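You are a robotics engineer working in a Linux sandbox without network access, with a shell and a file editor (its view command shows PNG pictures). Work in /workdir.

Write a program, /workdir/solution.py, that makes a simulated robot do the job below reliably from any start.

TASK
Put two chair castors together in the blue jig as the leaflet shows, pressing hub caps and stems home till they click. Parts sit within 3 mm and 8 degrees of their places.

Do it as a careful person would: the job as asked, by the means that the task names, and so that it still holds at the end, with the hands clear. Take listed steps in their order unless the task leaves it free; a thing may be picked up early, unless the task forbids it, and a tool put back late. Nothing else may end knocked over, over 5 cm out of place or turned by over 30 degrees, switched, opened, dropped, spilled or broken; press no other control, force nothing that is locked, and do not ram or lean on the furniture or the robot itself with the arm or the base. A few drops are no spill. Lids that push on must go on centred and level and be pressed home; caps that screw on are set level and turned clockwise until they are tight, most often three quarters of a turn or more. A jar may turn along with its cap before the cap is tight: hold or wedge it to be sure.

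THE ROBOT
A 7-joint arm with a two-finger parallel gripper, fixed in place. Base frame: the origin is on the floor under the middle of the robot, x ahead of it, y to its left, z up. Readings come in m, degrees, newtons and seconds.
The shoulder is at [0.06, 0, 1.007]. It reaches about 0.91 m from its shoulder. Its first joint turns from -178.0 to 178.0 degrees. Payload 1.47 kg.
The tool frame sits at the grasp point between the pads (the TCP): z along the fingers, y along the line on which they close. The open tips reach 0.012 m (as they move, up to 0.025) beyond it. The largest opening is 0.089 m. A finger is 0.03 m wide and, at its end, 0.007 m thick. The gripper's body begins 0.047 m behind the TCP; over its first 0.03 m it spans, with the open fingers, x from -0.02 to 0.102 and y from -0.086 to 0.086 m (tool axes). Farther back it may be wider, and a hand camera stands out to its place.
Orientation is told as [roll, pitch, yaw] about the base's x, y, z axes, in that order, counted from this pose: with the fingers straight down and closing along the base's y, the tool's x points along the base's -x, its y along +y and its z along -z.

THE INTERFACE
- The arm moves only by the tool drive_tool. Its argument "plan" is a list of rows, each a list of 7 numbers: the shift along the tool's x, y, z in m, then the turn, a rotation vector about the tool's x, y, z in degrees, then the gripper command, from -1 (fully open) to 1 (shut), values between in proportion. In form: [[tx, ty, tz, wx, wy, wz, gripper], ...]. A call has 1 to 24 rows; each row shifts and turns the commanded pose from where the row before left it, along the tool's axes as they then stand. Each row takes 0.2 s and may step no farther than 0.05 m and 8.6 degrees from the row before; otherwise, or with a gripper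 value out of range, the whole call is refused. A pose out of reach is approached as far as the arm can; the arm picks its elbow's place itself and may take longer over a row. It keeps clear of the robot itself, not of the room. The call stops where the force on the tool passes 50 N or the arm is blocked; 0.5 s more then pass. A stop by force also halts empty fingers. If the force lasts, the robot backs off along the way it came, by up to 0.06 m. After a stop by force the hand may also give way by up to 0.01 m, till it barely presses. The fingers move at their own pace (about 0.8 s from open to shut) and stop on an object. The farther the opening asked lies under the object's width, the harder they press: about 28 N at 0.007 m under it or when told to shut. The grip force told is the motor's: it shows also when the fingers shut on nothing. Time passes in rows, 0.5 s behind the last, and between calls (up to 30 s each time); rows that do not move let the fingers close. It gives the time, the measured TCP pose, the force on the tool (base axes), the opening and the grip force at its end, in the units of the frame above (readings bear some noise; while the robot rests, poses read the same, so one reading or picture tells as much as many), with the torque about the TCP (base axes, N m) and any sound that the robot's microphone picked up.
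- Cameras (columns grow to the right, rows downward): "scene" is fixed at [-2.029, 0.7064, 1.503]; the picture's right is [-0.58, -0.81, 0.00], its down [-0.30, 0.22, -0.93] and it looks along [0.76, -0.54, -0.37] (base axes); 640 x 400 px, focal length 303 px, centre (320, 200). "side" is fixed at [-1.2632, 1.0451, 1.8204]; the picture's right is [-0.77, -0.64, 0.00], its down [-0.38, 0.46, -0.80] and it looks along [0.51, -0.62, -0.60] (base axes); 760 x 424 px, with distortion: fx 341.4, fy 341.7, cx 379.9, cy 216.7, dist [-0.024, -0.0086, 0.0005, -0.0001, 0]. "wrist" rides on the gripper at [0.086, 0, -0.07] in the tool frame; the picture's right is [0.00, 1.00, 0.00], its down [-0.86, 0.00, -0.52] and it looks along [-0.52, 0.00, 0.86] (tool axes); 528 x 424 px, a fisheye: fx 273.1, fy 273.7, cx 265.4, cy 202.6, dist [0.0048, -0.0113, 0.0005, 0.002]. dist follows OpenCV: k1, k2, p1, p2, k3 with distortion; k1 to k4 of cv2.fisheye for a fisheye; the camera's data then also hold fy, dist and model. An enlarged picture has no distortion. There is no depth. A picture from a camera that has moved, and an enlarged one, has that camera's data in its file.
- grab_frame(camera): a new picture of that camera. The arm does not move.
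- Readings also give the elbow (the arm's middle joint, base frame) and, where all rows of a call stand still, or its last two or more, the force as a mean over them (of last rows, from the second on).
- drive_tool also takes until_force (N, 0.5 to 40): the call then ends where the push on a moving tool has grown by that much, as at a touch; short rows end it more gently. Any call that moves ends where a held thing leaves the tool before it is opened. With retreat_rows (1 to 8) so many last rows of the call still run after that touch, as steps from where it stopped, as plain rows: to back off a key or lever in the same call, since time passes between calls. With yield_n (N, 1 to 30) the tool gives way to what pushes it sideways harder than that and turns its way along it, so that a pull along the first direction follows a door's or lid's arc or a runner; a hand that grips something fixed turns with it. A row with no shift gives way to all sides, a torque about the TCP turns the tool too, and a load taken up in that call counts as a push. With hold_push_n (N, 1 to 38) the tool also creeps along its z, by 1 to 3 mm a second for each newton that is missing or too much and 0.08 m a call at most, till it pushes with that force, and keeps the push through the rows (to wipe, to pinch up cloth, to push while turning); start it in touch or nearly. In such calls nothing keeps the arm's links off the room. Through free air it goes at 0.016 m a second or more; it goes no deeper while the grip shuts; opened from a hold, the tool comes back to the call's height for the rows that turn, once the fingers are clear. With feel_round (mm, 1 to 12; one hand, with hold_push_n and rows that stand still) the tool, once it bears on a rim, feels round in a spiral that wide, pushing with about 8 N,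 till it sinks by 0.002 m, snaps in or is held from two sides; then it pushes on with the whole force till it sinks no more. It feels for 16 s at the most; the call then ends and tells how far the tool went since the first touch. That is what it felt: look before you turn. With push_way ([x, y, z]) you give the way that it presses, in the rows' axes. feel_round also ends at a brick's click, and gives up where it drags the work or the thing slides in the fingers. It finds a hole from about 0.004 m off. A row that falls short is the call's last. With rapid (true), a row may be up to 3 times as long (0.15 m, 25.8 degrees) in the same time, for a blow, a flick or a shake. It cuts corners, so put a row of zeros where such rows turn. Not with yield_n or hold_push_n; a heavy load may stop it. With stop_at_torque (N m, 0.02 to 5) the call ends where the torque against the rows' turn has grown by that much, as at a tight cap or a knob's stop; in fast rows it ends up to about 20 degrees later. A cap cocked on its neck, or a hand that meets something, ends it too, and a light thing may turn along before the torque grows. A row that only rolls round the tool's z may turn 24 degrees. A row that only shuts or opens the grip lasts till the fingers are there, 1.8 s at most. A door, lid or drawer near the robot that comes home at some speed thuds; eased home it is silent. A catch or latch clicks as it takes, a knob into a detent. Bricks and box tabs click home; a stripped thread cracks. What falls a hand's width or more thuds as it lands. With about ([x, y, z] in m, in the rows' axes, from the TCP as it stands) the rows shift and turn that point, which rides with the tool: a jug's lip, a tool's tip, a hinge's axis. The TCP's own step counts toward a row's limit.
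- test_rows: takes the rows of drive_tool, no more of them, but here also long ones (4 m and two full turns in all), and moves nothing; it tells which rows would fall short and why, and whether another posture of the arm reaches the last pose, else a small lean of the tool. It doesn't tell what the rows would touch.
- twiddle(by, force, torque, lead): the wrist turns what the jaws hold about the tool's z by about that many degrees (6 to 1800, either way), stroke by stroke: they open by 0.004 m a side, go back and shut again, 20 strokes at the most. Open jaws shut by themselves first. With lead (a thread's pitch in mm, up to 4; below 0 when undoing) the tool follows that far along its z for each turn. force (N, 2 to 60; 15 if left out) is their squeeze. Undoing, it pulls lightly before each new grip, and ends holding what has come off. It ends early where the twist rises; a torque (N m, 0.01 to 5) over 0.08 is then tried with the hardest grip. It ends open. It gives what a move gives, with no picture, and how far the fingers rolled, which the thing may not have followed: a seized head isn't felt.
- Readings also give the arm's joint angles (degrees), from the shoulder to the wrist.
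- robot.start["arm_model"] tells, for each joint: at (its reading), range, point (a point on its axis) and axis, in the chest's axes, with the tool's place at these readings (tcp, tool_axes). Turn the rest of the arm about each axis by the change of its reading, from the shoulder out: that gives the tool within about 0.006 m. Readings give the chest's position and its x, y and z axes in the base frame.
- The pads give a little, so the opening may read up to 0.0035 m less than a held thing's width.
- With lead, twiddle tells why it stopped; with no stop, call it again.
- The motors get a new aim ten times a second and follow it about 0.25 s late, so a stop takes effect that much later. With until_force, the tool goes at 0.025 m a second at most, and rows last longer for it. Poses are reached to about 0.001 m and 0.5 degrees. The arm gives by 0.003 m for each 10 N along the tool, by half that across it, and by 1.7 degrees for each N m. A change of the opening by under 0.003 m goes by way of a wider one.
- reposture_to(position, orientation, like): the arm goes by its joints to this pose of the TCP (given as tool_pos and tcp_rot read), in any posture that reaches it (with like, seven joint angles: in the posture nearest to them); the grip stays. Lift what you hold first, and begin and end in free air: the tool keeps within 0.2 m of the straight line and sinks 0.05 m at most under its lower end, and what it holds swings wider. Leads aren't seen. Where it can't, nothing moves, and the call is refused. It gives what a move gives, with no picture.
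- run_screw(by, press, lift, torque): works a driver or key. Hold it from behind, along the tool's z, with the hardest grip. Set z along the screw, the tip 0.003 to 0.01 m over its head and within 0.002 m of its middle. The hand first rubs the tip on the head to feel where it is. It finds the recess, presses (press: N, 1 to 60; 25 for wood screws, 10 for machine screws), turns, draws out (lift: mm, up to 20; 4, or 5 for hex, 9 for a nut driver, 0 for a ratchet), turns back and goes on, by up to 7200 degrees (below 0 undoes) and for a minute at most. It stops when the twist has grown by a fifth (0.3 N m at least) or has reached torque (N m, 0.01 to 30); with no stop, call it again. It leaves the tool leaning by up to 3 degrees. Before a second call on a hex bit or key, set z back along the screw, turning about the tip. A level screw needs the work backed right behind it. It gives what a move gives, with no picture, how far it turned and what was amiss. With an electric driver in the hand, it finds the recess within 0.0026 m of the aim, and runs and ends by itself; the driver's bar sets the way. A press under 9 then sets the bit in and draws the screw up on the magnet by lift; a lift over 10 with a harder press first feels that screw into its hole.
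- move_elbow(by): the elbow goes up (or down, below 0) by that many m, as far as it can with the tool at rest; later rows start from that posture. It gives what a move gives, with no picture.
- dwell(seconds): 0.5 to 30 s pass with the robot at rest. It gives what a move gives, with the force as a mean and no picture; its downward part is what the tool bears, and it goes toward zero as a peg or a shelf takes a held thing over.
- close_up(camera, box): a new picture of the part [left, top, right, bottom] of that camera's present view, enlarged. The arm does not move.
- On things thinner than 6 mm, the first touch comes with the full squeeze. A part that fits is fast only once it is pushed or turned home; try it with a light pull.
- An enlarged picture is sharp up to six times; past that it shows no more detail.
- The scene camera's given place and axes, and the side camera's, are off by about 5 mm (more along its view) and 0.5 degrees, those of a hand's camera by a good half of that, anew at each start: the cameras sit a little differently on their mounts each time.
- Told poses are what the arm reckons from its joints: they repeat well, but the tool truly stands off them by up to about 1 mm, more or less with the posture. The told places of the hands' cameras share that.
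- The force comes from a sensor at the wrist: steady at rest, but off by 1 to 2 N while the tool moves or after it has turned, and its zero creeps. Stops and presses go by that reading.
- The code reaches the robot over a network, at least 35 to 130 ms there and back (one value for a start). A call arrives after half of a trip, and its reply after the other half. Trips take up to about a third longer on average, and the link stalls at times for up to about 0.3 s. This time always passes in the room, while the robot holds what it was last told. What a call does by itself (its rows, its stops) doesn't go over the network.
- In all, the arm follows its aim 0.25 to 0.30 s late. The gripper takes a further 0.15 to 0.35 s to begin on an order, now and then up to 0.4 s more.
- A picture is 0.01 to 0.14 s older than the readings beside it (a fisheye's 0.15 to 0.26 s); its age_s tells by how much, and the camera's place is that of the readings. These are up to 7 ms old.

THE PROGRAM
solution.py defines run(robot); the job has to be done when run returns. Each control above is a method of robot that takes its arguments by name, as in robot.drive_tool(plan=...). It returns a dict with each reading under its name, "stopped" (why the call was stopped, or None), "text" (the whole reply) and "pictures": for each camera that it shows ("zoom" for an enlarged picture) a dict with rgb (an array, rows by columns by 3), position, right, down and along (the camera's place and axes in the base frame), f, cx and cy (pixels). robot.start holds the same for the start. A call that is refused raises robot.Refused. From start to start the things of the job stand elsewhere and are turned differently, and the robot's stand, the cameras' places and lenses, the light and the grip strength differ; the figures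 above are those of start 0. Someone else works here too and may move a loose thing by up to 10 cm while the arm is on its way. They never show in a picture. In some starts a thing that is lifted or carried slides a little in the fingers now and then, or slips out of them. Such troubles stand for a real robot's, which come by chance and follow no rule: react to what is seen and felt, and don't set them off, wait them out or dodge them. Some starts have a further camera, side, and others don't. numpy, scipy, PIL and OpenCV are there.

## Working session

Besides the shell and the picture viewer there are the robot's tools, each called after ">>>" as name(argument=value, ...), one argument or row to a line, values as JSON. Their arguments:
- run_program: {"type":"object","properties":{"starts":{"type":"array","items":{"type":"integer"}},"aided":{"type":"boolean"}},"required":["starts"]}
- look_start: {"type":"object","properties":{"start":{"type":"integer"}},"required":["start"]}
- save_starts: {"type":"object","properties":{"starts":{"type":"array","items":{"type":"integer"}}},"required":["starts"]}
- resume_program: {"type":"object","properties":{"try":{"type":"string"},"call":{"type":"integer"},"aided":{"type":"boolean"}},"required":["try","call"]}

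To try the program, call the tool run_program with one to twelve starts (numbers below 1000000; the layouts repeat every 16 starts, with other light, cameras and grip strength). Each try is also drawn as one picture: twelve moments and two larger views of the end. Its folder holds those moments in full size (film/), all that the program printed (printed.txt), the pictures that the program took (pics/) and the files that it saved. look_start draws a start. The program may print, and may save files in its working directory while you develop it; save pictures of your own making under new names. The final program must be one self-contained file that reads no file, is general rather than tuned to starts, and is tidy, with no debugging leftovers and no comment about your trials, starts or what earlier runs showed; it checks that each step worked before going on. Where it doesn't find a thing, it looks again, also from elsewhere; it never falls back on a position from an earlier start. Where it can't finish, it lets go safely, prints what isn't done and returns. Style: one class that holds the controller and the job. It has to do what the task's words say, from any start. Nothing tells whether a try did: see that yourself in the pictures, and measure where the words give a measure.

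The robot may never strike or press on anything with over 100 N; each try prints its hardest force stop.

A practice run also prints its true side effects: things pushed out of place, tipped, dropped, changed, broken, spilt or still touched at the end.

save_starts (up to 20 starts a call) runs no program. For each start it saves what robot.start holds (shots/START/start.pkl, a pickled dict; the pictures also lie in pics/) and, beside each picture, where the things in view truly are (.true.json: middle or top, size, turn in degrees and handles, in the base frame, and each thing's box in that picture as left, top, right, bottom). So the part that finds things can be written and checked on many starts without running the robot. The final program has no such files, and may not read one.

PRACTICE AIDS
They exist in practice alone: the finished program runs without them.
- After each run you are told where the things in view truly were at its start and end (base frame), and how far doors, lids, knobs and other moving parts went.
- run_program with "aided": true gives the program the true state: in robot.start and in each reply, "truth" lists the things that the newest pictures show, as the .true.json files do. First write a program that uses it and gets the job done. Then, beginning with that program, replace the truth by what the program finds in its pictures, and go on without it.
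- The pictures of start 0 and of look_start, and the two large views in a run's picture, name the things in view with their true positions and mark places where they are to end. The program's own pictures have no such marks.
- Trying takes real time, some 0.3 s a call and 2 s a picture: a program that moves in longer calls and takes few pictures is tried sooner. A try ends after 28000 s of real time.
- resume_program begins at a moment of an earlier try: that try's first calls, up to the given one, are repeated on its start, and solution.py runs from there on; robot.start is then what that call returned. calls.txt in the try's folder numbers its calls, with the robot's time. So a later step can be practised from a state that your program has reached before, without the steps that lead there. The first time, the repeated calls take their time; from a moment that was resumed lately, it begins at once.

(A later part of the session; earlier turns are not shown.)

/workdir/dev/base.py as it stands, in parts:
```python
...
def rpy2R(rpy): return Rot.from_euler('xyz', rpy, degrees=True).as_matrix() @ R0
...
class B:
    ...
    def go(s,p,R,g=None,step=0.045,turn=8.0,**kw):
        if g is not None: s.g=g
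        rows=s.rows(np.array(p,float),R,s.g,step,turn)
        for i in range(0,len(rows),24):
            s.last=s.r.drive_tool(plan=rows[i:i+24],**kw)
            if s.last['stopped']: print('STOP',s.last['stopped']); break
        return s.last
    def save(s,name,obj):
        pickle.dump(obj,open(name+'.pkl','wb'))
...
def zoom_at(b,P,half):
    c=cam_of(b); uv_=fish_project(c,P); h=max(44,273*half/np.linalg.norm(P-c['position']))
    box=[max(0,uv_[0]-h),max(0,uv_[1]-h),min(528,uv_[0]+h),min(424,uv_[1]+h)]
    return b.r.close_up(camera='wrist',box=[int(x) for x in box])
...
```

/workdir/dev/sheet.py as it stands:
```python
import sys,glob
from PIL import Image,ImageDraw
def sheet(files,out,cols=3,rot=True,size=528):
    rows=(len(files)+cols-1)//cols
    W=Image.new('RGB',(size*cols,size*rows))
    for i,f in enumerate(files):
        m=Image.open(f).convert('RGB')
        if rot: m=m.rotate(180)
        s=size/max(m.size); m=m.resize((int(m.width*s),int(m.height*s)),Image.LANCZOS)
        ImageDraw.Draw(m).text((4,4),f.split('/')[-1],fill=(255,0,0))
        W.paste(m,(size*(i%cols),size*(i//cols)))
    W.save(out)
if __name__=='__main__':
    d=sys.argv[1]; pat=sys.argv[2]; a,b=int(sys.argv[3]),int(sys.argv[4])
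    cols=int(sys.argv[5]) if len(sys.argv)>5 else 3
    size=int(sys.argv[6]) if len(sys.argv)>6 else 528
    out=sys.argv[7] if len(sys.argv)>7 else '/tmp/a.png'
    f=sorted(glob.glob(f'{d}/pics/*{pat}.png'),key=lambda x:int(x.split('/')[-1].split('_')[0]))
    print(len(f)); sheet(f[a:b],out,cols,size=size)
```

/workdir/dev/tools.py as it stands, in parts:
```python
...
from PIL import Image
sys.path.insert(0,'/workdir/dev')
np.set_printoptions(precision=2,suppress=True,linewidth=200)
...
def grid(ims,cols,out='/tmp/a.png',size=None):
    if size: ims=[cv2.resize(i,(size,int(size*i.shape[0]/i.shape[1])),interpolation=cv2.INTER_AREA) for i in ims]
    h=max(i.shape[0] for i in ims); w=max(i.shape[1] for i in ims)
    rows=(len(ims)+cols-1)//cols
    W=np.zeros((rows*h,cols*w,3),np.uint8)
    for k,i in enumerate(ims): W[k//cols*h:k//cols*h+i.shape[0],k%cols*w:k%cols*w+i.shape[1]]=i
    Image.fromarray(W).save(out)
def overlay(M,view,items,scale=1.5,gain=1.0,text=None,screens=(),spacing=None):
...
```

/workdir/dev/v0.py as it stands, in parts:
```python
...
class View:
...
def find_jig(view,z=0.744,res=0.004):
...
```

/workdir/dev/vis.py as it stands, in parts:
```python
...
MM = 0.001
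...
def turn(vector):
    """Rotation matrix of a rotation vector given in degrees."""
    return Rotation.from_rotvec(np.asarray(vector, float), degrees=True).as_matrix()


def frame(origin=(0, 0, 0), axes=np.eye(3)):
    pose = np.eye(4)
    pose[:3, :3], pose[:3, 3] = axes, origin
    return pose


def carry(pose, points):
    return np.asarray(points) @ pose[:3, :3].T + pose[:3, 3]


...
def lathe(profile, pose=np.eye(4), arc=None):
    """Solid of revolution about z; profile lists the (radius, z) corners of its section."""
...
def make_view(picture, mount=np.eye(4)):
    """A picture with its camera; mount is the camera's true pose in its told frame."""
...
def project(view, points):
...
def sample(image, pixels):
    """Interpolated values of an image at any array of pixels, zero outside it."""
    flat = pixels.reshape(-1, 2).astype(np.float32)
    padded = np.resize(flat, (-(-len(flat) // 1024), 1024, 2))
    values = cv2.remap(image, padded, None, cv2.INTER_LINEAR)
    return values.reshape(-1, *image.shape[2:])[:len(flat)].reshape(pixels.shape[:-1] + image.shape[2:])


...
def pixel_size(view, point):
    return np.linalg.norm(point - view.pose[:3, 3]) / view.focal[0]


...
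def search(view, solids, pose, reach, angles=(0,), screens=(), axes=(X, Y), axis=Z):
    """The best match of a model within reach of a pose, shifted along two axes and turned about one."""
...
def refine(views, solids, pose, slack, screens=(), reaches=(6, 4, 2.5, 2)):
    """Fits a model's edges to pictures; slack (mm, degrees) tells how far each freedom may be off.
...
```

```bash
cd /workdir; cat > dev/e4.py <<'E'
def run(robot):
    b=B(robot)
    (sc,x,y,a),_=find_jig(View(robot.start['pictures']['wrist']))
    J=np.array([x,y,0.746])
    log=[]
    def still(): b.last=robot.dwell(seconds=0.8)
    def rec(tag,r):
        pic=list(r['pictures'].values())[0]
        log.append(dict(tag=tag,pic=pic,st={k:v for k,v in b.last.items() if k not in('pictures','truth')}))
    def at(p,R,g=None):
        b.go(p,R,g); still()
    def screws(tag):
        for k,(a,c) in enumerate([(a,c) for a in(-1,1) for c in (-1,1)]):
            rec((tag,k),zoom_at(b,J+a*0.113*U+c*0.051*V,0.02))
    b.go(J+[0,0,0.25],rpy2R([0,0,0]))
    for yaw in (0,-70,-135,-200,-270):
        at(J+[0,0,0.14],rpy2R([0,0,yaw])); screws(('yaw',yaw))
    b.go(J+[0,0,0.16],rpy2R([0,0,-200]))
    R=rpy2R([0,0,-135])
    for h in (0.25,):
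        at(J+[0,0,h],R); screws(('h',h))
    for nm,ax in (('U',U*30),('V',V*22),('-V',-V*22)):
        T=Rot.from_rotvec(ax,degrees=True).as_matrix()
        at(J-V*0.04+T@[0,0,0.14],T@R); screws(('tilt',nm))
    T=Rot.from_rotvec(U*25,degrees=True).as_matrix()
    at(J+V*0.06+[0,0,0.09],T@R)
    for g in (-1,-0.5,-0.25,0,0.35,0.6,0.8):
        b.g=g; b.last=robot.drive_tool(plan=[[0,0,0,0,0,0,g]]); still()
        gap=b.last['finger_gap']
        for sgn in (-1,1):
            rec(('fing',g,sgn),zoom_at(b,b.p+b.R@[0,sgn*(gap/2+0.003),0.005],0.026))
    b.save('log',log)
E
cat dev/base.py dev/v0.py dev/e4.py > solution.py
```

```text
(no output)
```

>>> run_program(
  starts=[0,4,8,1,2,14],
)

```text
start 0: the program ran to its end; ended at 61 s after 86 calls; force stops 0; side effects: none; picture: runs/006_start0/film.png
truly, at the start (base frame, m): castor axle middle [0.088, 0.564, 0.759], turned -103.0 degrees; grey castor wheel middle [0.159, 0.616, 0.739], turned -40.0 degrees; grey castor wheel middle [0.089, 0.655, 0.739], turned 135.0 degrees; castor body middle [0.222, 0.703, 0.757], turned -45.0 degrees; brake disc middle [0.245, 0.488, 0.752], turned -42.0 degrees; castor axle middle [0.276, 0.37, 0.759], turned -28.0 degrees; grey castor wheel middle [0.478, 0.316, 0.739], turned 136.0 degrees; grey castor wheel middle [0.546, 0.277, 0.739], turned 48.0 degrees; castor body middle [0.539, 0.435, 0.757], turned -42.0 degrees; brake disc middle [0.337, 0.405, 0.752], turned -42.0 degrees; hub cap middle [0.314, 0.744, 0.736], turned -144.0 degrees; castor stem middle [0.224, 0.529, 0.758], turned -42.0 degrees; hub cap middle [0.346, 0.532, 0.736], turned 38.0 degrees; castor stem middle [0.38, 0.388, 0.758], turned -42.0 degrees; castor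 parts board middle [0.302, 0.458, 0.743], turned -42.0 degrees
truly, at the end (base frame, m): castor axle middle [0.088, 0.564, 0.759], turned -103.0 degrees; grey castor wheel middle [0.159, 0.616, 0.739], turned -40.0 degrees; grey castor wheel middle [0.089, 0.655, 0.739], turned 135.0 degrees; castor body middle [0.222, 0.703, 0.757], turned -45.0 degrees; grey castor wheel middle [0.478, 0.316, 0.739], turned 136.0 degrees; grey castor wheel middle [0.546, 0.277, 0.739], turned 48.0 degrees; castor body middle [0.539, 0.435, 0.757], turned -42.0 degrees; hub cap middle [0.314, 0.744, 0.736], turned -144.0 degrees; hub cap middle [0.346, 0.532, 0.736], turned 38.0 degrees; leaflet middle [0.496, 0.795, 0.863], turned -45.0 degrees; body rest middle [0.542, 0.439, 0.745], turned -42.0 degrees; castor parts board middle [0.302, 0.458, 0.743], turned -42.0 degrees; body rest middle [0.225, 0.707, 0.745], turned -45.0 degrees; phone middle [0.129, 0.838, 0.812], turned 45.0 degrees; cable box middle [0.651, 0.301, 0.739], turned -45.0 degrees; device block middle [0.113, 0.854, 0.745], turned -45.0 degrees

start 4: the program ran to its end; ended at 64 s after 86 calls; force stops 0; side effects: none; picture: runs/006_start4/film.png
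truly, at the start (base frame, m): castor axle middle [0.13, 0.32, 0.759], turned -118.0 degrees; grey castor wheel middle [0.095, 0.446, 0.739], turned -45.0 degrees; grey castor wheel middle [0.021, 0.507, 0.739], turned -43.0 degrees; castor body middle [0.136, 0.549, 0.757], turned -39.0 degrees; brake disc middle [0.166, 0.353, 0.752], turned -45.0 degrees; castor axle middle [0.035, 0.427, 0.759], turned 164.0 degrees; grey castor wheel middle [0.34, 0.177, 0.739], turned -48.0 degrees; grey castor wheel middle [0.397, 0.115, 0.739], turned 164.0 degrees; castor body middle [0.447, 0.241, 0.757], turned -40.0 degrees; brake disc middle [0.254, 0.265, 0.752], turned -45.0 degrees; hub cap middle [0.287, 0.359, 0.736], turned -128.0 degrees; castor stem middle [0.147, 0.395, 0.758], turned -45.0 degrees; hub cap middle [0.172, 0.467, 0.736], turned 136.0 degrees; castor stem middle [0.296, 0.246, 0.758], turned -45.0 degrees; body rest middle [0.139, 0.554, 0.745], turned -39.0 degrees; phone middle [0.059, 0.697, 0.812], turned 45.0 degrees
truly, at the end (base frame, m): grey castor wheel middle [0.095, 0.446, 0.739], turned -45.0 degrees; grey castor wheel middle [0.021, 0.507, 0.739], turned -43.0 degrees; castor body middle [0.136, 0.549, 0.757], turned -39.0 degrees; grey castor wheel middle [0.34, 0.177, 0.739], turned -48.0 degrees; grey castor wheel middle [0.397, 0.115, 0.739], turned 164.0 degrees; castor body middle [0.447, 0.241, 0.757], turned -40.0 degrees; hub cap middle [0.287, 0.359, 0.736], turned -128.0 degrees; leaflet middle [0.48, 0.565, 0.863], turned -49.0 degrees; castor parts board middle [0.221, 0.32, 0.743], turned -45.0 degrees; body rest middle [0.45, 0.245, 0.745], turned -40.0 degrees; body rest middle [0.139, 0.554, 0.745], turned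 -39.0 degrees; cable box middle [0.58, 0.16, 0.739], turned -45.0 degrees; phone middle [0.059, 0.697, 0.812], turned 45.0 degrees; device block middle [0.042, 0.713, 0.745], turned -45.0 degrees; stylus box middle [0.488, 0.068, 0.738], turned -45.0 degrees; display tablet middle [0.025, 0.73, 0.811], turned 45.0 degrees

start 8: the program ran to its end; ended at 63 s after 86 calls; force stops 0; side effects: none; picture: runs/006_start8/film.png
truly, at the start (base frame, m): castor axle middle [0.295, 0.566, 0.759], turned -55.0 degrees; grey castor wheel middle [0.203, 0.622, 0.739], turned -13.0 degrees; grey castor wheel middle [0.105, 0.657, 0.739], turned 63.0 degrees; castor body middle [0.307, 0.69, 0.757], turned -37.0 degrees; brake disc middle [0.272, 0.459, 0.752], turned -45.0 degrees; castor axle middle [0.38, 0.48, 0.759], turned -13.0 degrees; grey castor wheel middle [0.461, 0.286, 0.739], turned -141.0 degrees; grey castor wheel middle [0.537, 0.215, 0.739], turned 32.0 degrees; castor body middle [0.586, 0.378, 0.757], turned -55.0 degrees; brake disc middle [0.36, 0.371, 0.752], turned -45.0 degrees; hub cap middle [0.198, 0.527, 0.736], turned 169.0 degrees; castor stem middle [0.253, 0.501, 0.758], turned -45.0 degrees; hub cap middle [0.41, 0.412, 0.742], turned -34.0 degrees; castor stem middle [0.402, 0.352, 0.758], turned -45.0 degrees; stylus box middle [0.594, 0.174, 0.738], turned -45.0 degrees; castor parts board middle [0.327, 0.426, 0.743], turned -45.0 degrees
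truly, at the end (base frame, m): grey castor wheel middle [0.203, 0.622, 0.739], turned -13.0 degrees; grey castor wheel middle [0.105, 0.657, 0.739], turned 63.0 degrees; castor body middle [0.307, 0.69, 0.757], turned -37.0 degrees; castor axle middle [0.38, 0.48, 0.759], turned -13.0 degrees; grey castor wheel middle [0.461, 0.286, 0.739], turned -141.0 degrees; grey castor wheel middle [0.537, 0.215, 0.739], turned 32.0 degrees; castor body middle [0.586, 0.378, 0.757], turned -55.0 degrees; leaflet middle [0.68, 0.627, 0.863], turned -46.0 degrees; body rest middle [0.309, 0.695, 0.745], turned -37.0 degrees; castor parts board middle [0.327, 0.426, 0.743], turned -45.0 degrees; body rest middle [0.59, 0.381, 0.745], turned -55.0 degrees; cable box middle [0.686, 0.266, 0.739], turned -45.0 degrees; phone middle [0.165, 0.803, 0.812], turned 45.0 degrees; device block middle [0.148, 0.819, 0.745], turned -45.0 degrees; stylus box middle [0.594, 0.174, 0.738], turned -45.0 degrees; display tablet middle [0.131, 0.836, 0.811], turned 45.0 degrees

start 1: the program ran to its end; ended at 63 s after 86 calls; force stops 0; side effects: none; picture: runs/006_start1/film.png
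truly, at the start (base frame, m): castor axle middle [0.264, 0.445, 0.759], turned 57.0 degrees; grey castor wheel middle [0.123, 0.406, 0.739], turned 16.0 degrees; grey castor wheel middle [0.175, 0.569, 0.739], turned 83.0 degrees; castor body middle [0.283, 0.653, 0.757], turned -51.0 degrees; brake disc middle [0.237, 0.353, 0.752], turned -45.0 degrees; castor axle middle [0.069, 0.447, 0.759], turned 55.0 degrees; grey castor wheel middle [0.395, 0.154, 0.739], turned -132.0 degrees; grey castor wheel middle [0.481, 0.12, 0.739], turned -94.0 degrees; castor body middle [0.539, 0.231, 0.757], turned -46.0 degrees; brake disc middle [0.325, 0.265, 0.752], turned -45.0 degrees; hub cap middle [0.424, 0.213, 0.736], turned -125.0 degrees; castor stem middle [0.218, 0.395, 0.758], turned -45.0 degrees; hub cap middle [0.317, 0.205, 0.736], turned 81.0 degrees; castor stem middle [0.366, 0.246, 0.758], turned -45.0 degrees; castor parts board middle [0.292, 0.32, 0.743], turned -45.0 degrees; body rest middle [0.543, 0.236, 0.745], turned -46.0 degrees
truly, at the end (base frame, m): castor axle middle [0.264, 0.445, 0.759], turned 57.0 degrees; grey castor wheel middle [0.123, 0.406, 0.739], turned 16.0 degrees; grey castor wheel middle [0.175, 0.569, 0.739], turned 83.0 degrees; castor body middle [0.283, 0.653, 0.757], turned -51.0 degrees; brake disc middle [0.237, 0.353, 0.752], turned -45.0 degrees; castor axle middle [0.069, 0.447, 0.759], turned 55.0 degrees; grey castor wheel middle [0.395, 0.154, 0.739], turned -132.0 degrees; grey castor wheel middle [0.481, 0.12, 0.739], turned -94.0 degrees; castor body middle [0.539, 0.231, 0.757], turned -46.0 degrees; brake disc middle [0.325, 0.265, 0.752], turned -45.0 degrees; castor stem middle [0.218, 0.395,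 0.758], turned -45.0 degrees; leaflet middle [0.599, 0.555, 0.863], turned -59.0 degrees; castor parts board middle [0.292, 0.32, 0.743], turned -45.0 degrees; body rest middle [0.287, 0.657, 0.745], turned -51.0 degrees; body rest middle [0.543, 0.236, 0.745], turned -46.0 degrees; phone middle [0.129, 0.697, 0.812], turned 45.0 degrees

start 2: the program ran to its end; ended at 66 s after 86 calls; force stops 0; side effects: none; picture: runs/006_start2/film.png
truly, at the start (base frame, m): castor axle middle [0.231, 0.708, 0.759], turned 75.0 degrees; grey castor wheel middle [0.06, 0.552, 0.739], turned -45.0 degrees; grey castor wheel middle [-0.02, 0.585, 0.739], turned -148.0 degrees; castor body middle [0.107, 0.656, 0.757], turned -18.0 degrees; brake disc middle [0.121, 0.453, 0.752], turned -42.0 degrees; castor axle middle [0.244, 0.467, 0.759], turned -60.0 degrees; grey castor wheel middle [0.343, 0.224, 0.739], turned 7.0 degrees; grey castor wheel middle [0.444, 0.302, 0.739], turned -120.0 degrees; castor body middle [0.464, 0.434, 0.757], turned -43.0 degrees; brake disc middle [0.214, 0.371, 0.752], turned -42.0 degrees; hub cap middle [0.365, 0.363, 0.736], turned -46.0 degrees; castor stem middle [0.1, 0.494, 0.758], turned -42.0 degrees; hub cap middle [0.315, 0.4, 0.736], turned 167.0 degrees; castor stem middle [0.256, 0.354, 0.758], turned -42.0 degrees; castor parts board middle [0.178, 0.424, 0.743], turned -42.0 degrees; body rest middle [0.468, 0.438, 0.745], turned -43.0 degrees
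truly, at the end (base frame, m): castor axle middle [0.231, 0.708, 0.759], turned 75.0 degrees; grey castor wheel middle [0.06, 0.552, 0.739], turned -45.0 degrees; grey castor wheel middle [-0.02, 0.585, 0.739], turned -148.0 degrees; castor body middle [0.107, 0.656, 0.757], turned -18.0 degrees; brake disc middle [0.121, 0.453, 0.752], turned -42.0 degrees; castor axle middle [0.244, 0.467, 0.759], turned -60.0 degrees; grey castor wheel middle [0.343, 0.224, 0.739], turned 7.0 degrees; grey castor wheel middle [0.444, 0.302, 0.739], turned -120.0 degrees; castor body middle [0.464, 0.434, 0.757], turned -43.0 degrees; brake disc middle [0.214, 0.371, 0.752], turned -42.0 degrees; hub cap middle [0.365, 0.363, 0.736], turned -46.0 degrees; castor stem middle [0.1, 0.494, 0.758], turned -42.0 degrees; castor stem middle [0.256, 0.354, 0.758], turned -42.0 degrees; leaflet middle [0.536, 0.66, 0.863], turned -48.0 degrees; body rest middle [0.468, 0.438, 0.745], turned -43.0 degrees; castor parts board middle [0.178, 0.424, 0.743], turned -42.0 degrees

start 14: the program ran to its end; ended at 59 s after 86 calls; force stops 0; side effects: none; picture: runs/006_start14/film.png
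truly, at the start (base frame, m): castor axle middle [0.25, 0.383, 0.759], turned -56.0 degrees; grey castor wheel middle [0.068, 0.553, 0.739], turned -49.0 degrees; grey castor wheel middle [-0.042, 0.54, 0.739], turned -146.0 degrees; castor body middle [0.12, 0.656, 0.757], turned -24.0 degrees; brake disc middle [0.095, 0.424, 0.752], turned -45.0 degrees; castor axle middle [0.163, 0.485, 0.759], turned -155.0 degrees; grey castor wheel middle [0.301, 0.283, 0.739], turned 97.0 degrees; grey castor wheel middle [0.378, 0.197, 0.739], turned 143.0 degrees; castor body middle [0.423, 0.322, 0.757], turned -53.0 degrees; brake disc middle [0.183, 0.336, 0.752], turned -45.0 degrees; castor stem middle [0.076, 0.465, 0.758], turned -45.0 degrees; hub cap middle [0.448, 0.44, 0.736], turned 93.0 degrees; castor stem middle [0.225, 0.317, 0.758], turned -45.0 degrees; body rest middle [0.427, 0.326, 0.745], turned -53.0 degrees; cable box middle [0.509, 0.231, 0.739], turned -45.0 degrees; stylus box middle [0.417, 0.139, 0.738], turned -45.0 degrees
truly, at the end (base frame, m): castor axle middle [0.25, 0.383, 0.759], turned -56.0 degrees; grey castor wheel middle [0.068, 0.553, 0.739], turned -49.0 degrees; grey castor wheel middle [-0.042, 0.54, 0.739], turned -146.0 degrees; castor body middle [0.12, 0.656, 0.757], turned -24.0 degrees; brake disc middle [0.095, 0.424, 0.752], turned -45.0 degrees; castor axle middle [0.163, 0.485, 0.759], turned -155.0 degrees; grey castor wheel middle [0.301, 0.283, 0.739], turned 97.0 degrees; grey castor wheel middle [0.378, 0.197, 0.739], turned 143.0 degrees; castor body middle [0.423, 0.322, 0.757], turned -53.0 degrees; castor stem middle [0.076, 0.465, 0.758], turned -45.0 degrees; hub cap middle [0.448, 0.44, 0.736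], turned 93.0 degrees; leaflet middle [0.477, 0.652, 0.863], turned -42.0 degrees; body rest middle [0.122, 0.661, 0.745], turned -24.0 degrees; castor parts board middle [0.151, 0.391, 0.743], turned -45.0 degrees; body rest middle [0.427, 0.326, 0.745], turned -53.0 degrees; cable box middle [0.509, 0.231, 0.739], turned -45.0 degrees
```

```bash
cd /workdir; cat > /tmp/t6.py <<'E'
import sys; sys.path.insert(0,'/workdir/dev')
from tools import *
from vis import *
import vis
SC=[(a*113,b*51) for a in(-1,1) for b in (-1,1)]
screw=lathe([(0,0),(4.0,0),(0,0.3)])
CAL={}
for s,J in ((0,(-0.12,0.698)),(4,(-0.07,0.548)),(8,(-0.07,0.698)),(1,(-0.02,0.598)),(2,(-0.17,0.598)),(14,(-0.17,0.548))):
    log=[e for e in pickle.load(open(f'runs/006_start{s}/log.pkl','rb')) if e['tag'][0]!='fing']
    J=frame(J[0]*U+J[1]*V+0.747*Z,turn(Z*-45))
    obs=[];ims=[]
    for e in log:
        v=make_view(e['pic']); k=e['tag'][1]; a,b=SC[k]
        c=J@frame([a*MM,b*MM,0])
        c=search(v,[screw],c,0.009)
        c,q=refine([v],[screw],c,[2,2,0,0,0,0])
        px=project(v,c[:3,3]); i,j=np.clip(px.astype(int),70,528-70)
        im=overlay(vis,v,[([screw],c)],1,1.3)[::-1,::-1]; im=im[j-70:j+70,i-70:i+70].copy(); cv2.putText(im,'%.2f'%q,(3,15),0,0.5,(255,0,0),1); ims.append(im)
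        if q>0.4: obs.append((v,k,px,e))
    if s==8: grid(ims,12)
    def fit(obs):
        def res(x):
            M=frame(x[:3]*MM,turn(x[3:6])); out=[]
            for v,k,px,e in obs:
                v.pose=v.told@M
                P=carry(J,(np.r_[SC[k],0]+x[6+3*k:9+3*k])*MM)
                out.append((project(v,P)-px)*pixel_size(v,P)/MM)
            return np.concatenate(out)
        return least_squares(res,np.zeros(18),loss='soft_l1',f_scale=0.3)
    r=fit(obs); print('start',s,len(obs),'mount',r.x[:6],'rms',r.fun.std()); P=np.c_[SC,np.zeros(4)]+r.x[6:].reshape(4,3); print(P.ravel(), np.array([np.linalg.norm(P[0]-P[2]),np.linalg.norm(P[1]-P[3]),np.linalg.norm(P[0]-P[1]),np.linalg.norm(P[2]-P[3])]))
    CAL[s]=(frame(r.x[:3]*MM,turn(r.x[3:6])),carry(J,P*MM))
    f=r.fun.reshape(-1,2)
    if s in (0,8):
      for e in log[::4]: print('  ',e['tag'][0],np.array([f[i] for i,o in enumerate(obs) if o[3]['tag'][0]==e['tag'][0]]).ravel())
pickle.dump(CAL,open('dev/cal.pkl','wb'))
E
python3 /tmp/t6.py;python3 dev/sheet.py runs/006_start0 zoom 36 50 4 450 /tmp/b.png
```

```text
start 0 34 mount [ 1.77  3.41  1.32 -0.26 -0.43  0.2 ] rms 0.13378835645434792
[-113.99  -51.05    0.24 -114.09   50.98   -0.04  111.81  -51.02    0.49  111.86   50.93    0.24] [225.8  225.95 102.03 101.95]
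   ('yaw', 0) [-0.11 -0.08  0.03 -0.02  0.09 -0.11  0.09 -0.07]
   ('yaw', -70) [ 0.11 -0.02  0.07 -0.14  0.01 -0.12  0.02 -0.15]
   ('yaw', -135) [ 0.11  0.01  0.21  0.02  0.02  0.11 -0.04  0.05]
   ('yaw', -200) [-0.24  0.1  -0.33 -0.05 -0.17 -0.07]
   ('yaw', -270) [ 0.04  0.1  -0.1  -0.05 -0.11  0.03 -0.01 -0.07]
   ('h', 0.25) [-0.02 -0.   -0.06  0.09 -0.21 -0.03 -0.33  0.2 ]
   ('tilt', 'U') [-0.05 -0.   -0.01 -0.06  0.29  0.04  0.37 -0.28]
   ('tilt', 'V') [ 0.14 -0.06  0.04  0.06  0.16 -0.13]
   ('tilt', '-V') [ 0.02  0.12 -0.    0.25  0.01  0.21 -0.15  0.17]
start 4 36 mount [ 0.84 -2.28 -1.16  0.02  0.24  0.04] rms 0.1321953626006241
[-112.77  -51.43    0.72 -112.94   50.69    0.66  113.53  -51.08    0.53  113.4    51.03    0.37] [226.3  226.34 102.13 102.11]
start 8 36 mount [ 0.64 -2.66 -3.99  0.16 -0.04 -0.15] rms 0.15021603425773394
[-112.9   -50.07    0.21 -113.08   51.6     0.29  112.48  -49.81   -0.11  112.38   51.93   -0.06] [225.38 225.46 101.67 101.73]
   ('yaw', 0) [ 0.2   0.02  0.21  0.02 -0.09  0.09  0.08  0.2 ]
   ('yaw', -70) [-0.09  0.08  0.12  0.04  0.05  0.18  0.13  0.15]
   ('yaw', -135) [-0.12 -0.06 -0.09 -0.03 -0.25 -0.08 -0.17 -0.12]
   ('yaw', -200) [ 0.11  0.02  0.16  0.08 -0.02  0.01  0.21  0.11]
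   ('yaw', -270) [-0.22 -0.2  -0.1  -0.21  0.   -0.06 -0.01 -0.24]
   ('h', 0.25) [ 0.24  0.02  0.23  0.05  0.13 -0.12  0.16 -0.15]
   ('tilt', 'U') [-0.19  0.15 -0.23  0.15 -0.27  0.2  -0.25  0.2 ]
   ('tilt', 'V') [-0.15  0.05 -0.04  0.1  -0.11  0.05 -0.14  0.11]
   ('tilt', '-V') [ 0.05 -0.23  0.06 -0.27  0.15 -0.21  0.22 -0.27]
start 1 36 mount [-0.15  3.32 -0.05 -0.02 -0.03  0.11] rms 0.9964028855399395
[-112.95  -49.93    0.56 -112.75   52.32    0.64  113.69  -50.42   -0.31  113.99   51.9     0.08] [226.64 226.74 102.25 102.33]
start 2 36 mount [-0.96 -0.48  1.8   0.    0.04  0.06] rms 1.0602943771647728
[-113.82  -51.99   -0.51 -114.03   50.02   -0.57  112.22  -51.48   -0.79  112.05   50.62   -1.04] [226.05 226.08 102.01 102.1 ]
start 14 36 mount [ 1.68  0.64  2.6   0.21 -0.31  0.04] rms 0.146449952447237
[-112.71  -52.19    0.31 -112.48   49.88    0.21  113.27  -52.74    0.34  113.59   49.25    0.09] [225.98 226.07 102.07 101.99]
50
```

View /tmp/a.png

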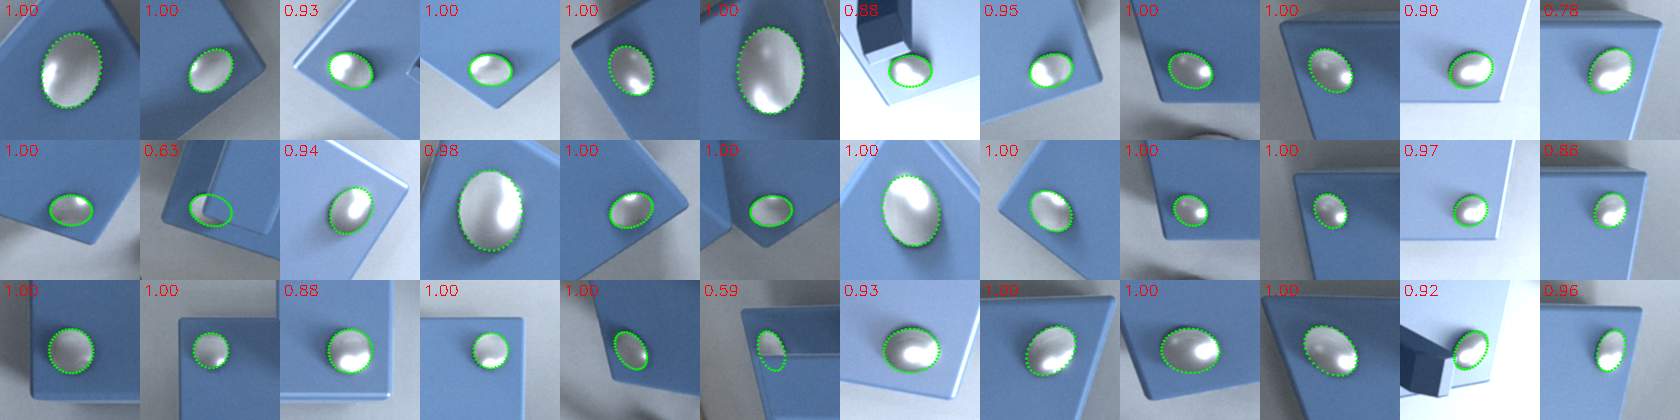

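View /tmp/b.png

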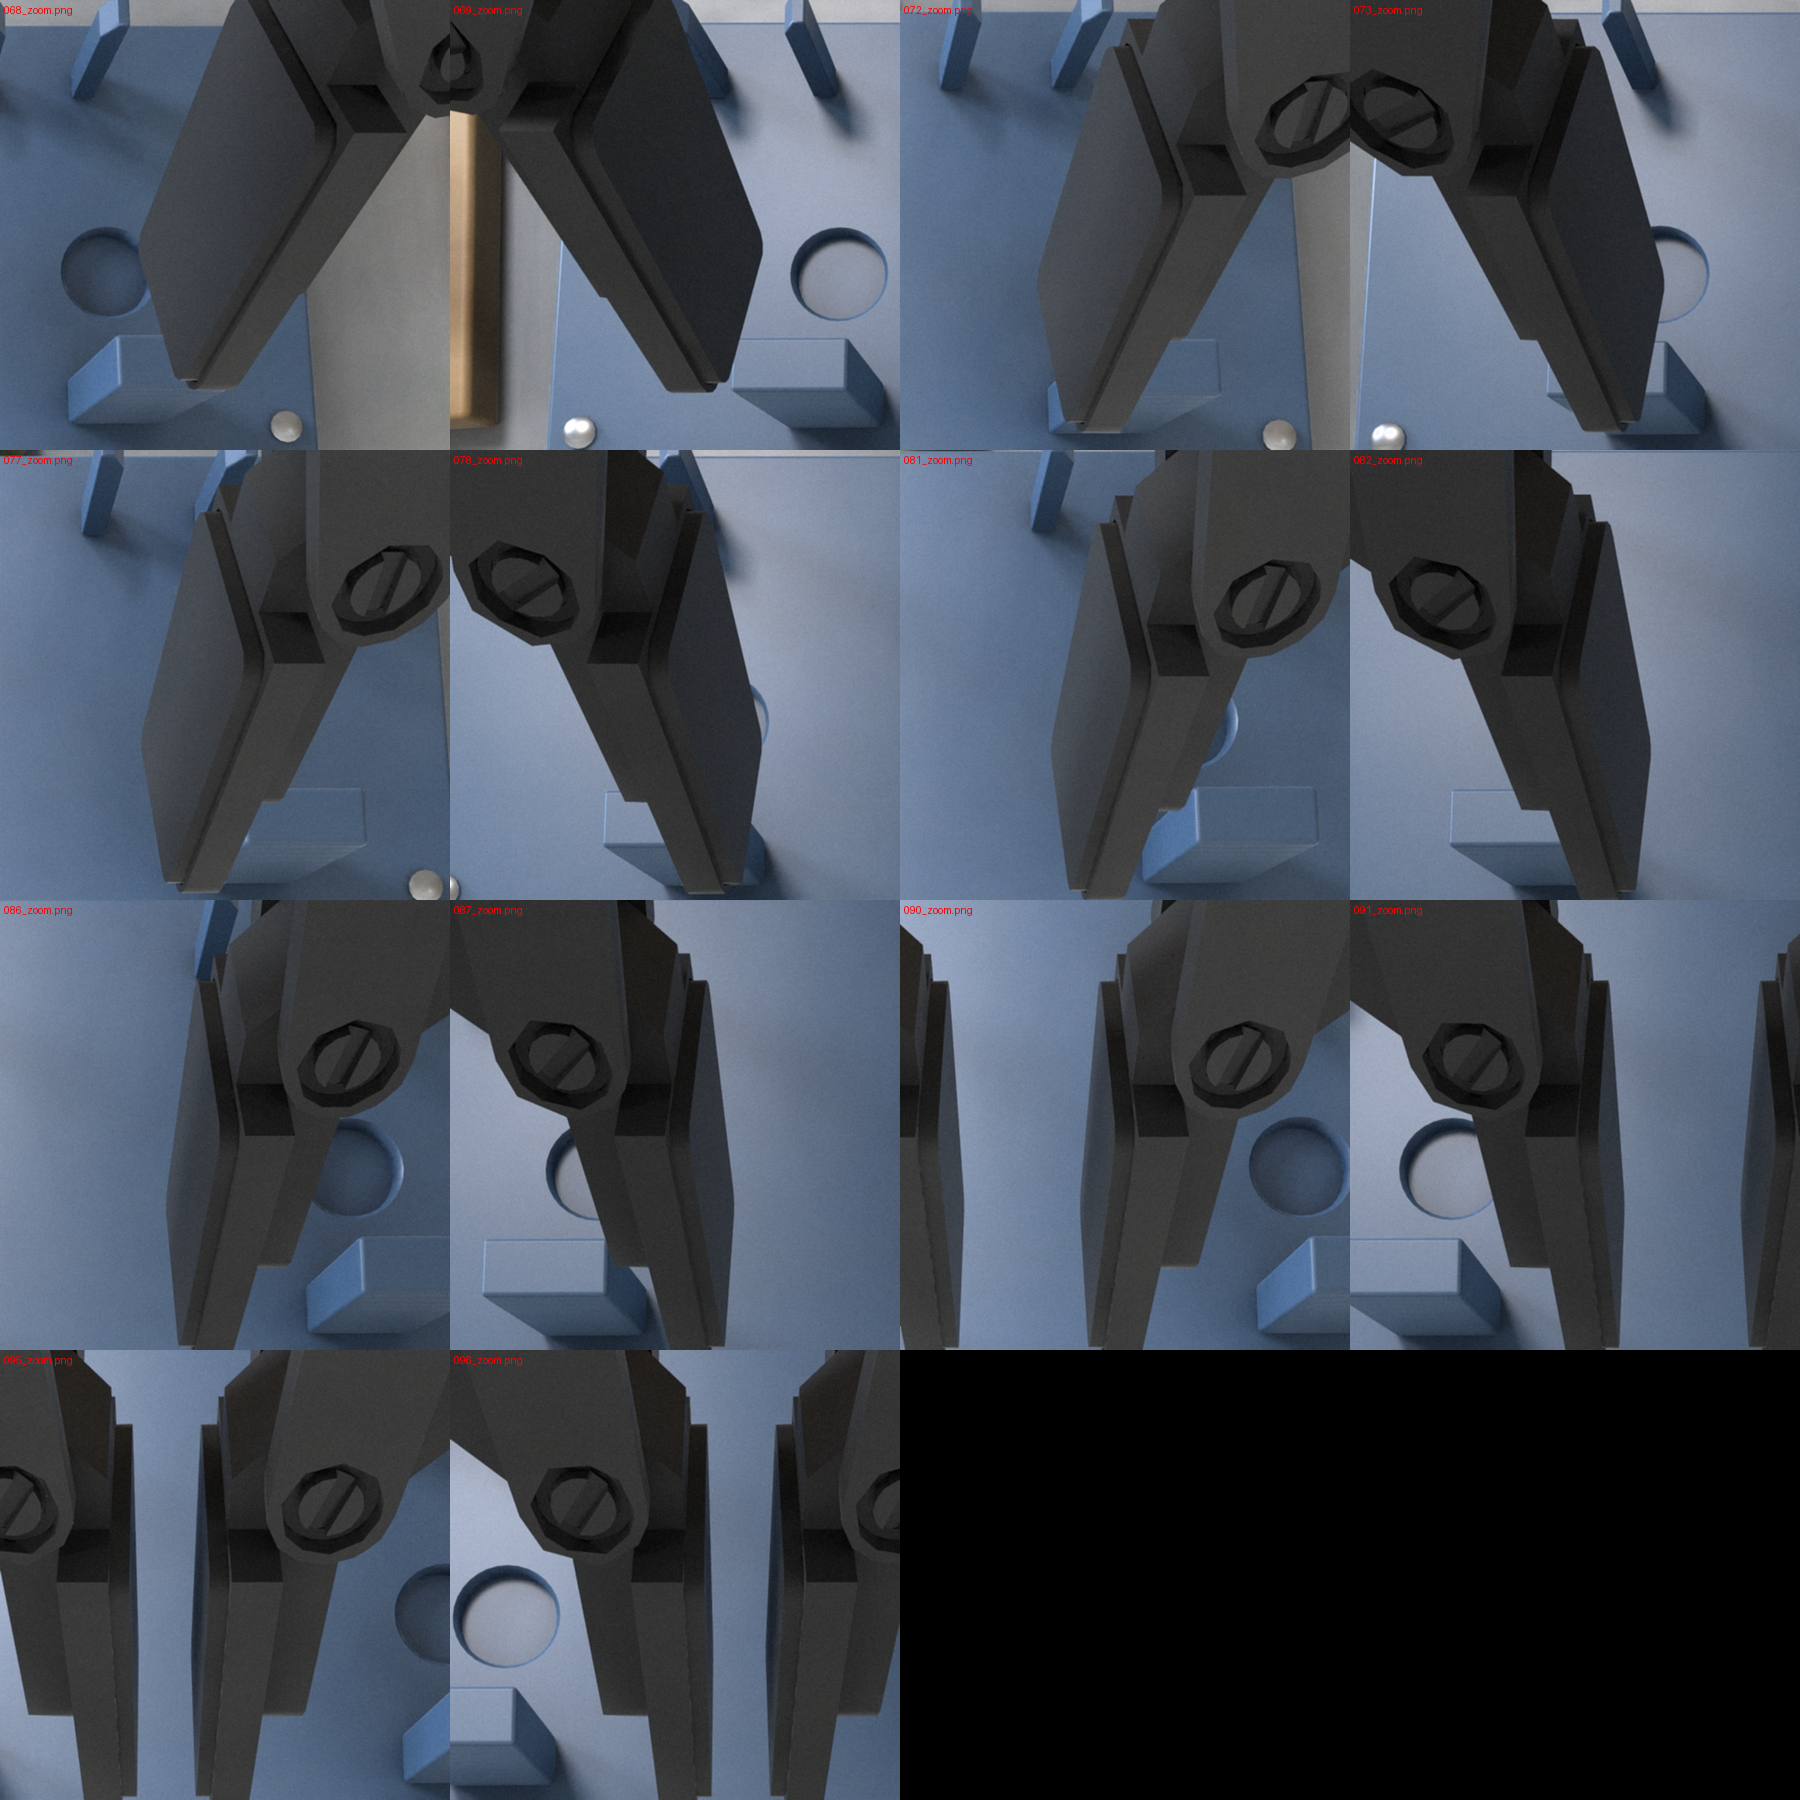

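```bash
cd /workdir; cat > /tmp/t7.py <<'E'
import sys; sys.path.insert(0,'/workdir/dev')
from tools import *
from vis import *
import vis
from base import rpy2R
CAL=pickle.load(open('dev/cal.pkl','rb'))
for s in (0,4):
    log=pickle.load(open(f'runs/006_start{s}/log.pkl','rb'))
    for e in log[::4]:
        T=frame(e['st']['tool_pos'],rpy2R(e['st']['tcp_rot'])); v=make_view(e['pic'])
        M=np.linalg.inv(T)@v.told
        print(s,e['tag'],M[:3,3]/MM,Rotation.from_matrix(M[:3,:3]).as_euler('xyz',degrees=True))
# pads
ims=[]
for s in CAL:
    log=pickle.load(open(f'runs/006_start{s}/log.pkl','rb'))
    Ms=[np.linalg.inv(frame(e['st']['tool_pos'],rpy2R(e['st']['tcp_rot'])))@make_view(e['pic']).told for e in log]
    M=frame(np.mean([m[:3,3] for m in Ms],0),Rotation.from_matrix([m[:3,:3] for m in Ms]).mean().as_matrix())
    print(s,'told mount',M[:3,3]/MM,Rotation.from_matrix(M[:3,:3]).as_euler('xyz',degrees=True))
    for e in log:
        if e['tag'][0]!='fing' or e['tag'][1]!=-1: continue
        v=make_view(e['pic']); v.pose=M@CAL[s][0]; gap=e['st']['finger_gap']; sg=e['tag'][2]
        gx=np.arange(-20,20,0.125); gz=np.arange(-32,18,0.125)
        P=np.stack(np.broadcast_arrays(gx[None,:],sg*gap/2/MM,gz[:,None]),-1)*MM
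        im=np.clip(sample(v.rgb,project(v,P))*1.6,0,255).astype(np.uint8)
        for x in (-15,0,15): im[::4,int((x+20)*8)]=(255,0,0)
        for z in (-20,0,10,12): im[int((z+32)*8),::4]=(255,0,0)
        ims.append(im)
grid(ims,6)
E
python3 /tmp/t7.py
```

```text
0 (('yaw', 0), 0) [ 86.8   0.7 -70.3] [-31.16  -0.07  89.93]
0 (('yaw', -70), 0) [ 87.13  -0.37 -70.5 ] [-31.16  -0.01  89.91]
0 (('yaw', -135), 0) [ 86.32  -1.29 -70.45] [-31.14   0.1   89.96]
0 (('yaw', -200), 0) [ 85.29  -0.74 -70.11] [-31.11   0.09  89.91]
0 (('yaw', -270), 0) [ 85.32   0.57 -70.45] [-31.08  -0.02  89.93]
0 (('h', 0.25), 0) [ 86.74  -0.84 -70.34] [-31.18   0.09  90.01]
0 (('tilt', 'U'), 0) [ 86.34  -0.9  -70.02] [-31.12   0.01  89.95]
0 (('tilt', 'V'), 0) [ 86.64  -1.5  -69.95] [-31.2    0.11  89.95]
0 (('tilt', '-V'), 0) [ 86.58  -0.82 -70.76] [-31.15   0.11  89.93]
0 ('fing', -1, -1) [ 86.73  -1.34 -70.13] [-31.14   0.09  89.97]
0 ('fing', -0.25, -1) [ 86.73  -1.34 -70.13] [-31.14   0.09  89.97]
0 ('fing', 0.35, -1) [ 86.73  -1.34 -70.13] [-31.14   0.09  89.97]
0 ('fing', 0.8, -1) [ 86.73  -1.34 -70.13] [-31.14   0.09  89.97]
4 (('yaw', 0), 0) [ 85.8  -0.5 -70.2] [-31.11   0.01  89.9 ]
4 (('yaw', -70), 0) [ 85.71   0.53 -70.15] [-31.13  -0.02  89.96]
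4 (('yaw', -135), 0) [ 85.91   0.77 -70.3 ] [-31.11  -0.06  89.99]
4 (('yaw', -200), 0) [ 86.86   0.33 -70.2 ] [-31.21   0.    89.93]
4 (('yaw', -270), 0) [ 86.46  -0.07 -70.2 ] [-31.19   0.07  89.97]
4 (('h', 0.25), 0) [ 86.26   0.86 -70.05] [-31.17  -0.02  89.96]
4 (('tilt', 'U'), 0) [ 86.22   0.84 -70.27] [-31.14  -0.11  89.97]
4 (('tilt', 'V'), 0) [ 86.08   0.47 -70.3 ] [-31.2   -0.07  89.96]
4 (('tilt', '-V'), 0) [ 86.07   0.93 -69.79] [-31.17  -0.04  89.94]
4 ('fing', -1, -1) [ 86.08   0.52 -70.07] [-31.19  -0.13  89.93]
4 ('fing', -0.25, -1) [ 86.15   0.59 -70.04] [-31.19  -0.13  89.93]
4 ('fing', 0.35, -1) [ 86.15   0.59 -70.04] [-31.19  -0.13  89.93]
4 ('fing', 0.8, -1) [ 86.15   0.59 -70.04] [-31.19  -0.13  89.93]
0 told mount [ 86.46  -0.8  -70.27] [-31.14   0.06  89.95]
4 told mount [ 86.15   0.49 -70.13] [-31.17  -0.06  89.95]
8 told mount [ 86.77   0.13 -70.14] [-31.12  -0.04  90.07]
1 told mount [ 86.89   0.1  -70.09] [-31.13  -0.05  90.02]
2 told mount [ 86.09  -0.4  -70.21] [-31.16  -0.01  89.97]
14 told mount [ 85.65   0.22 -70.44] [-31.15  -0.02  89.97]
```

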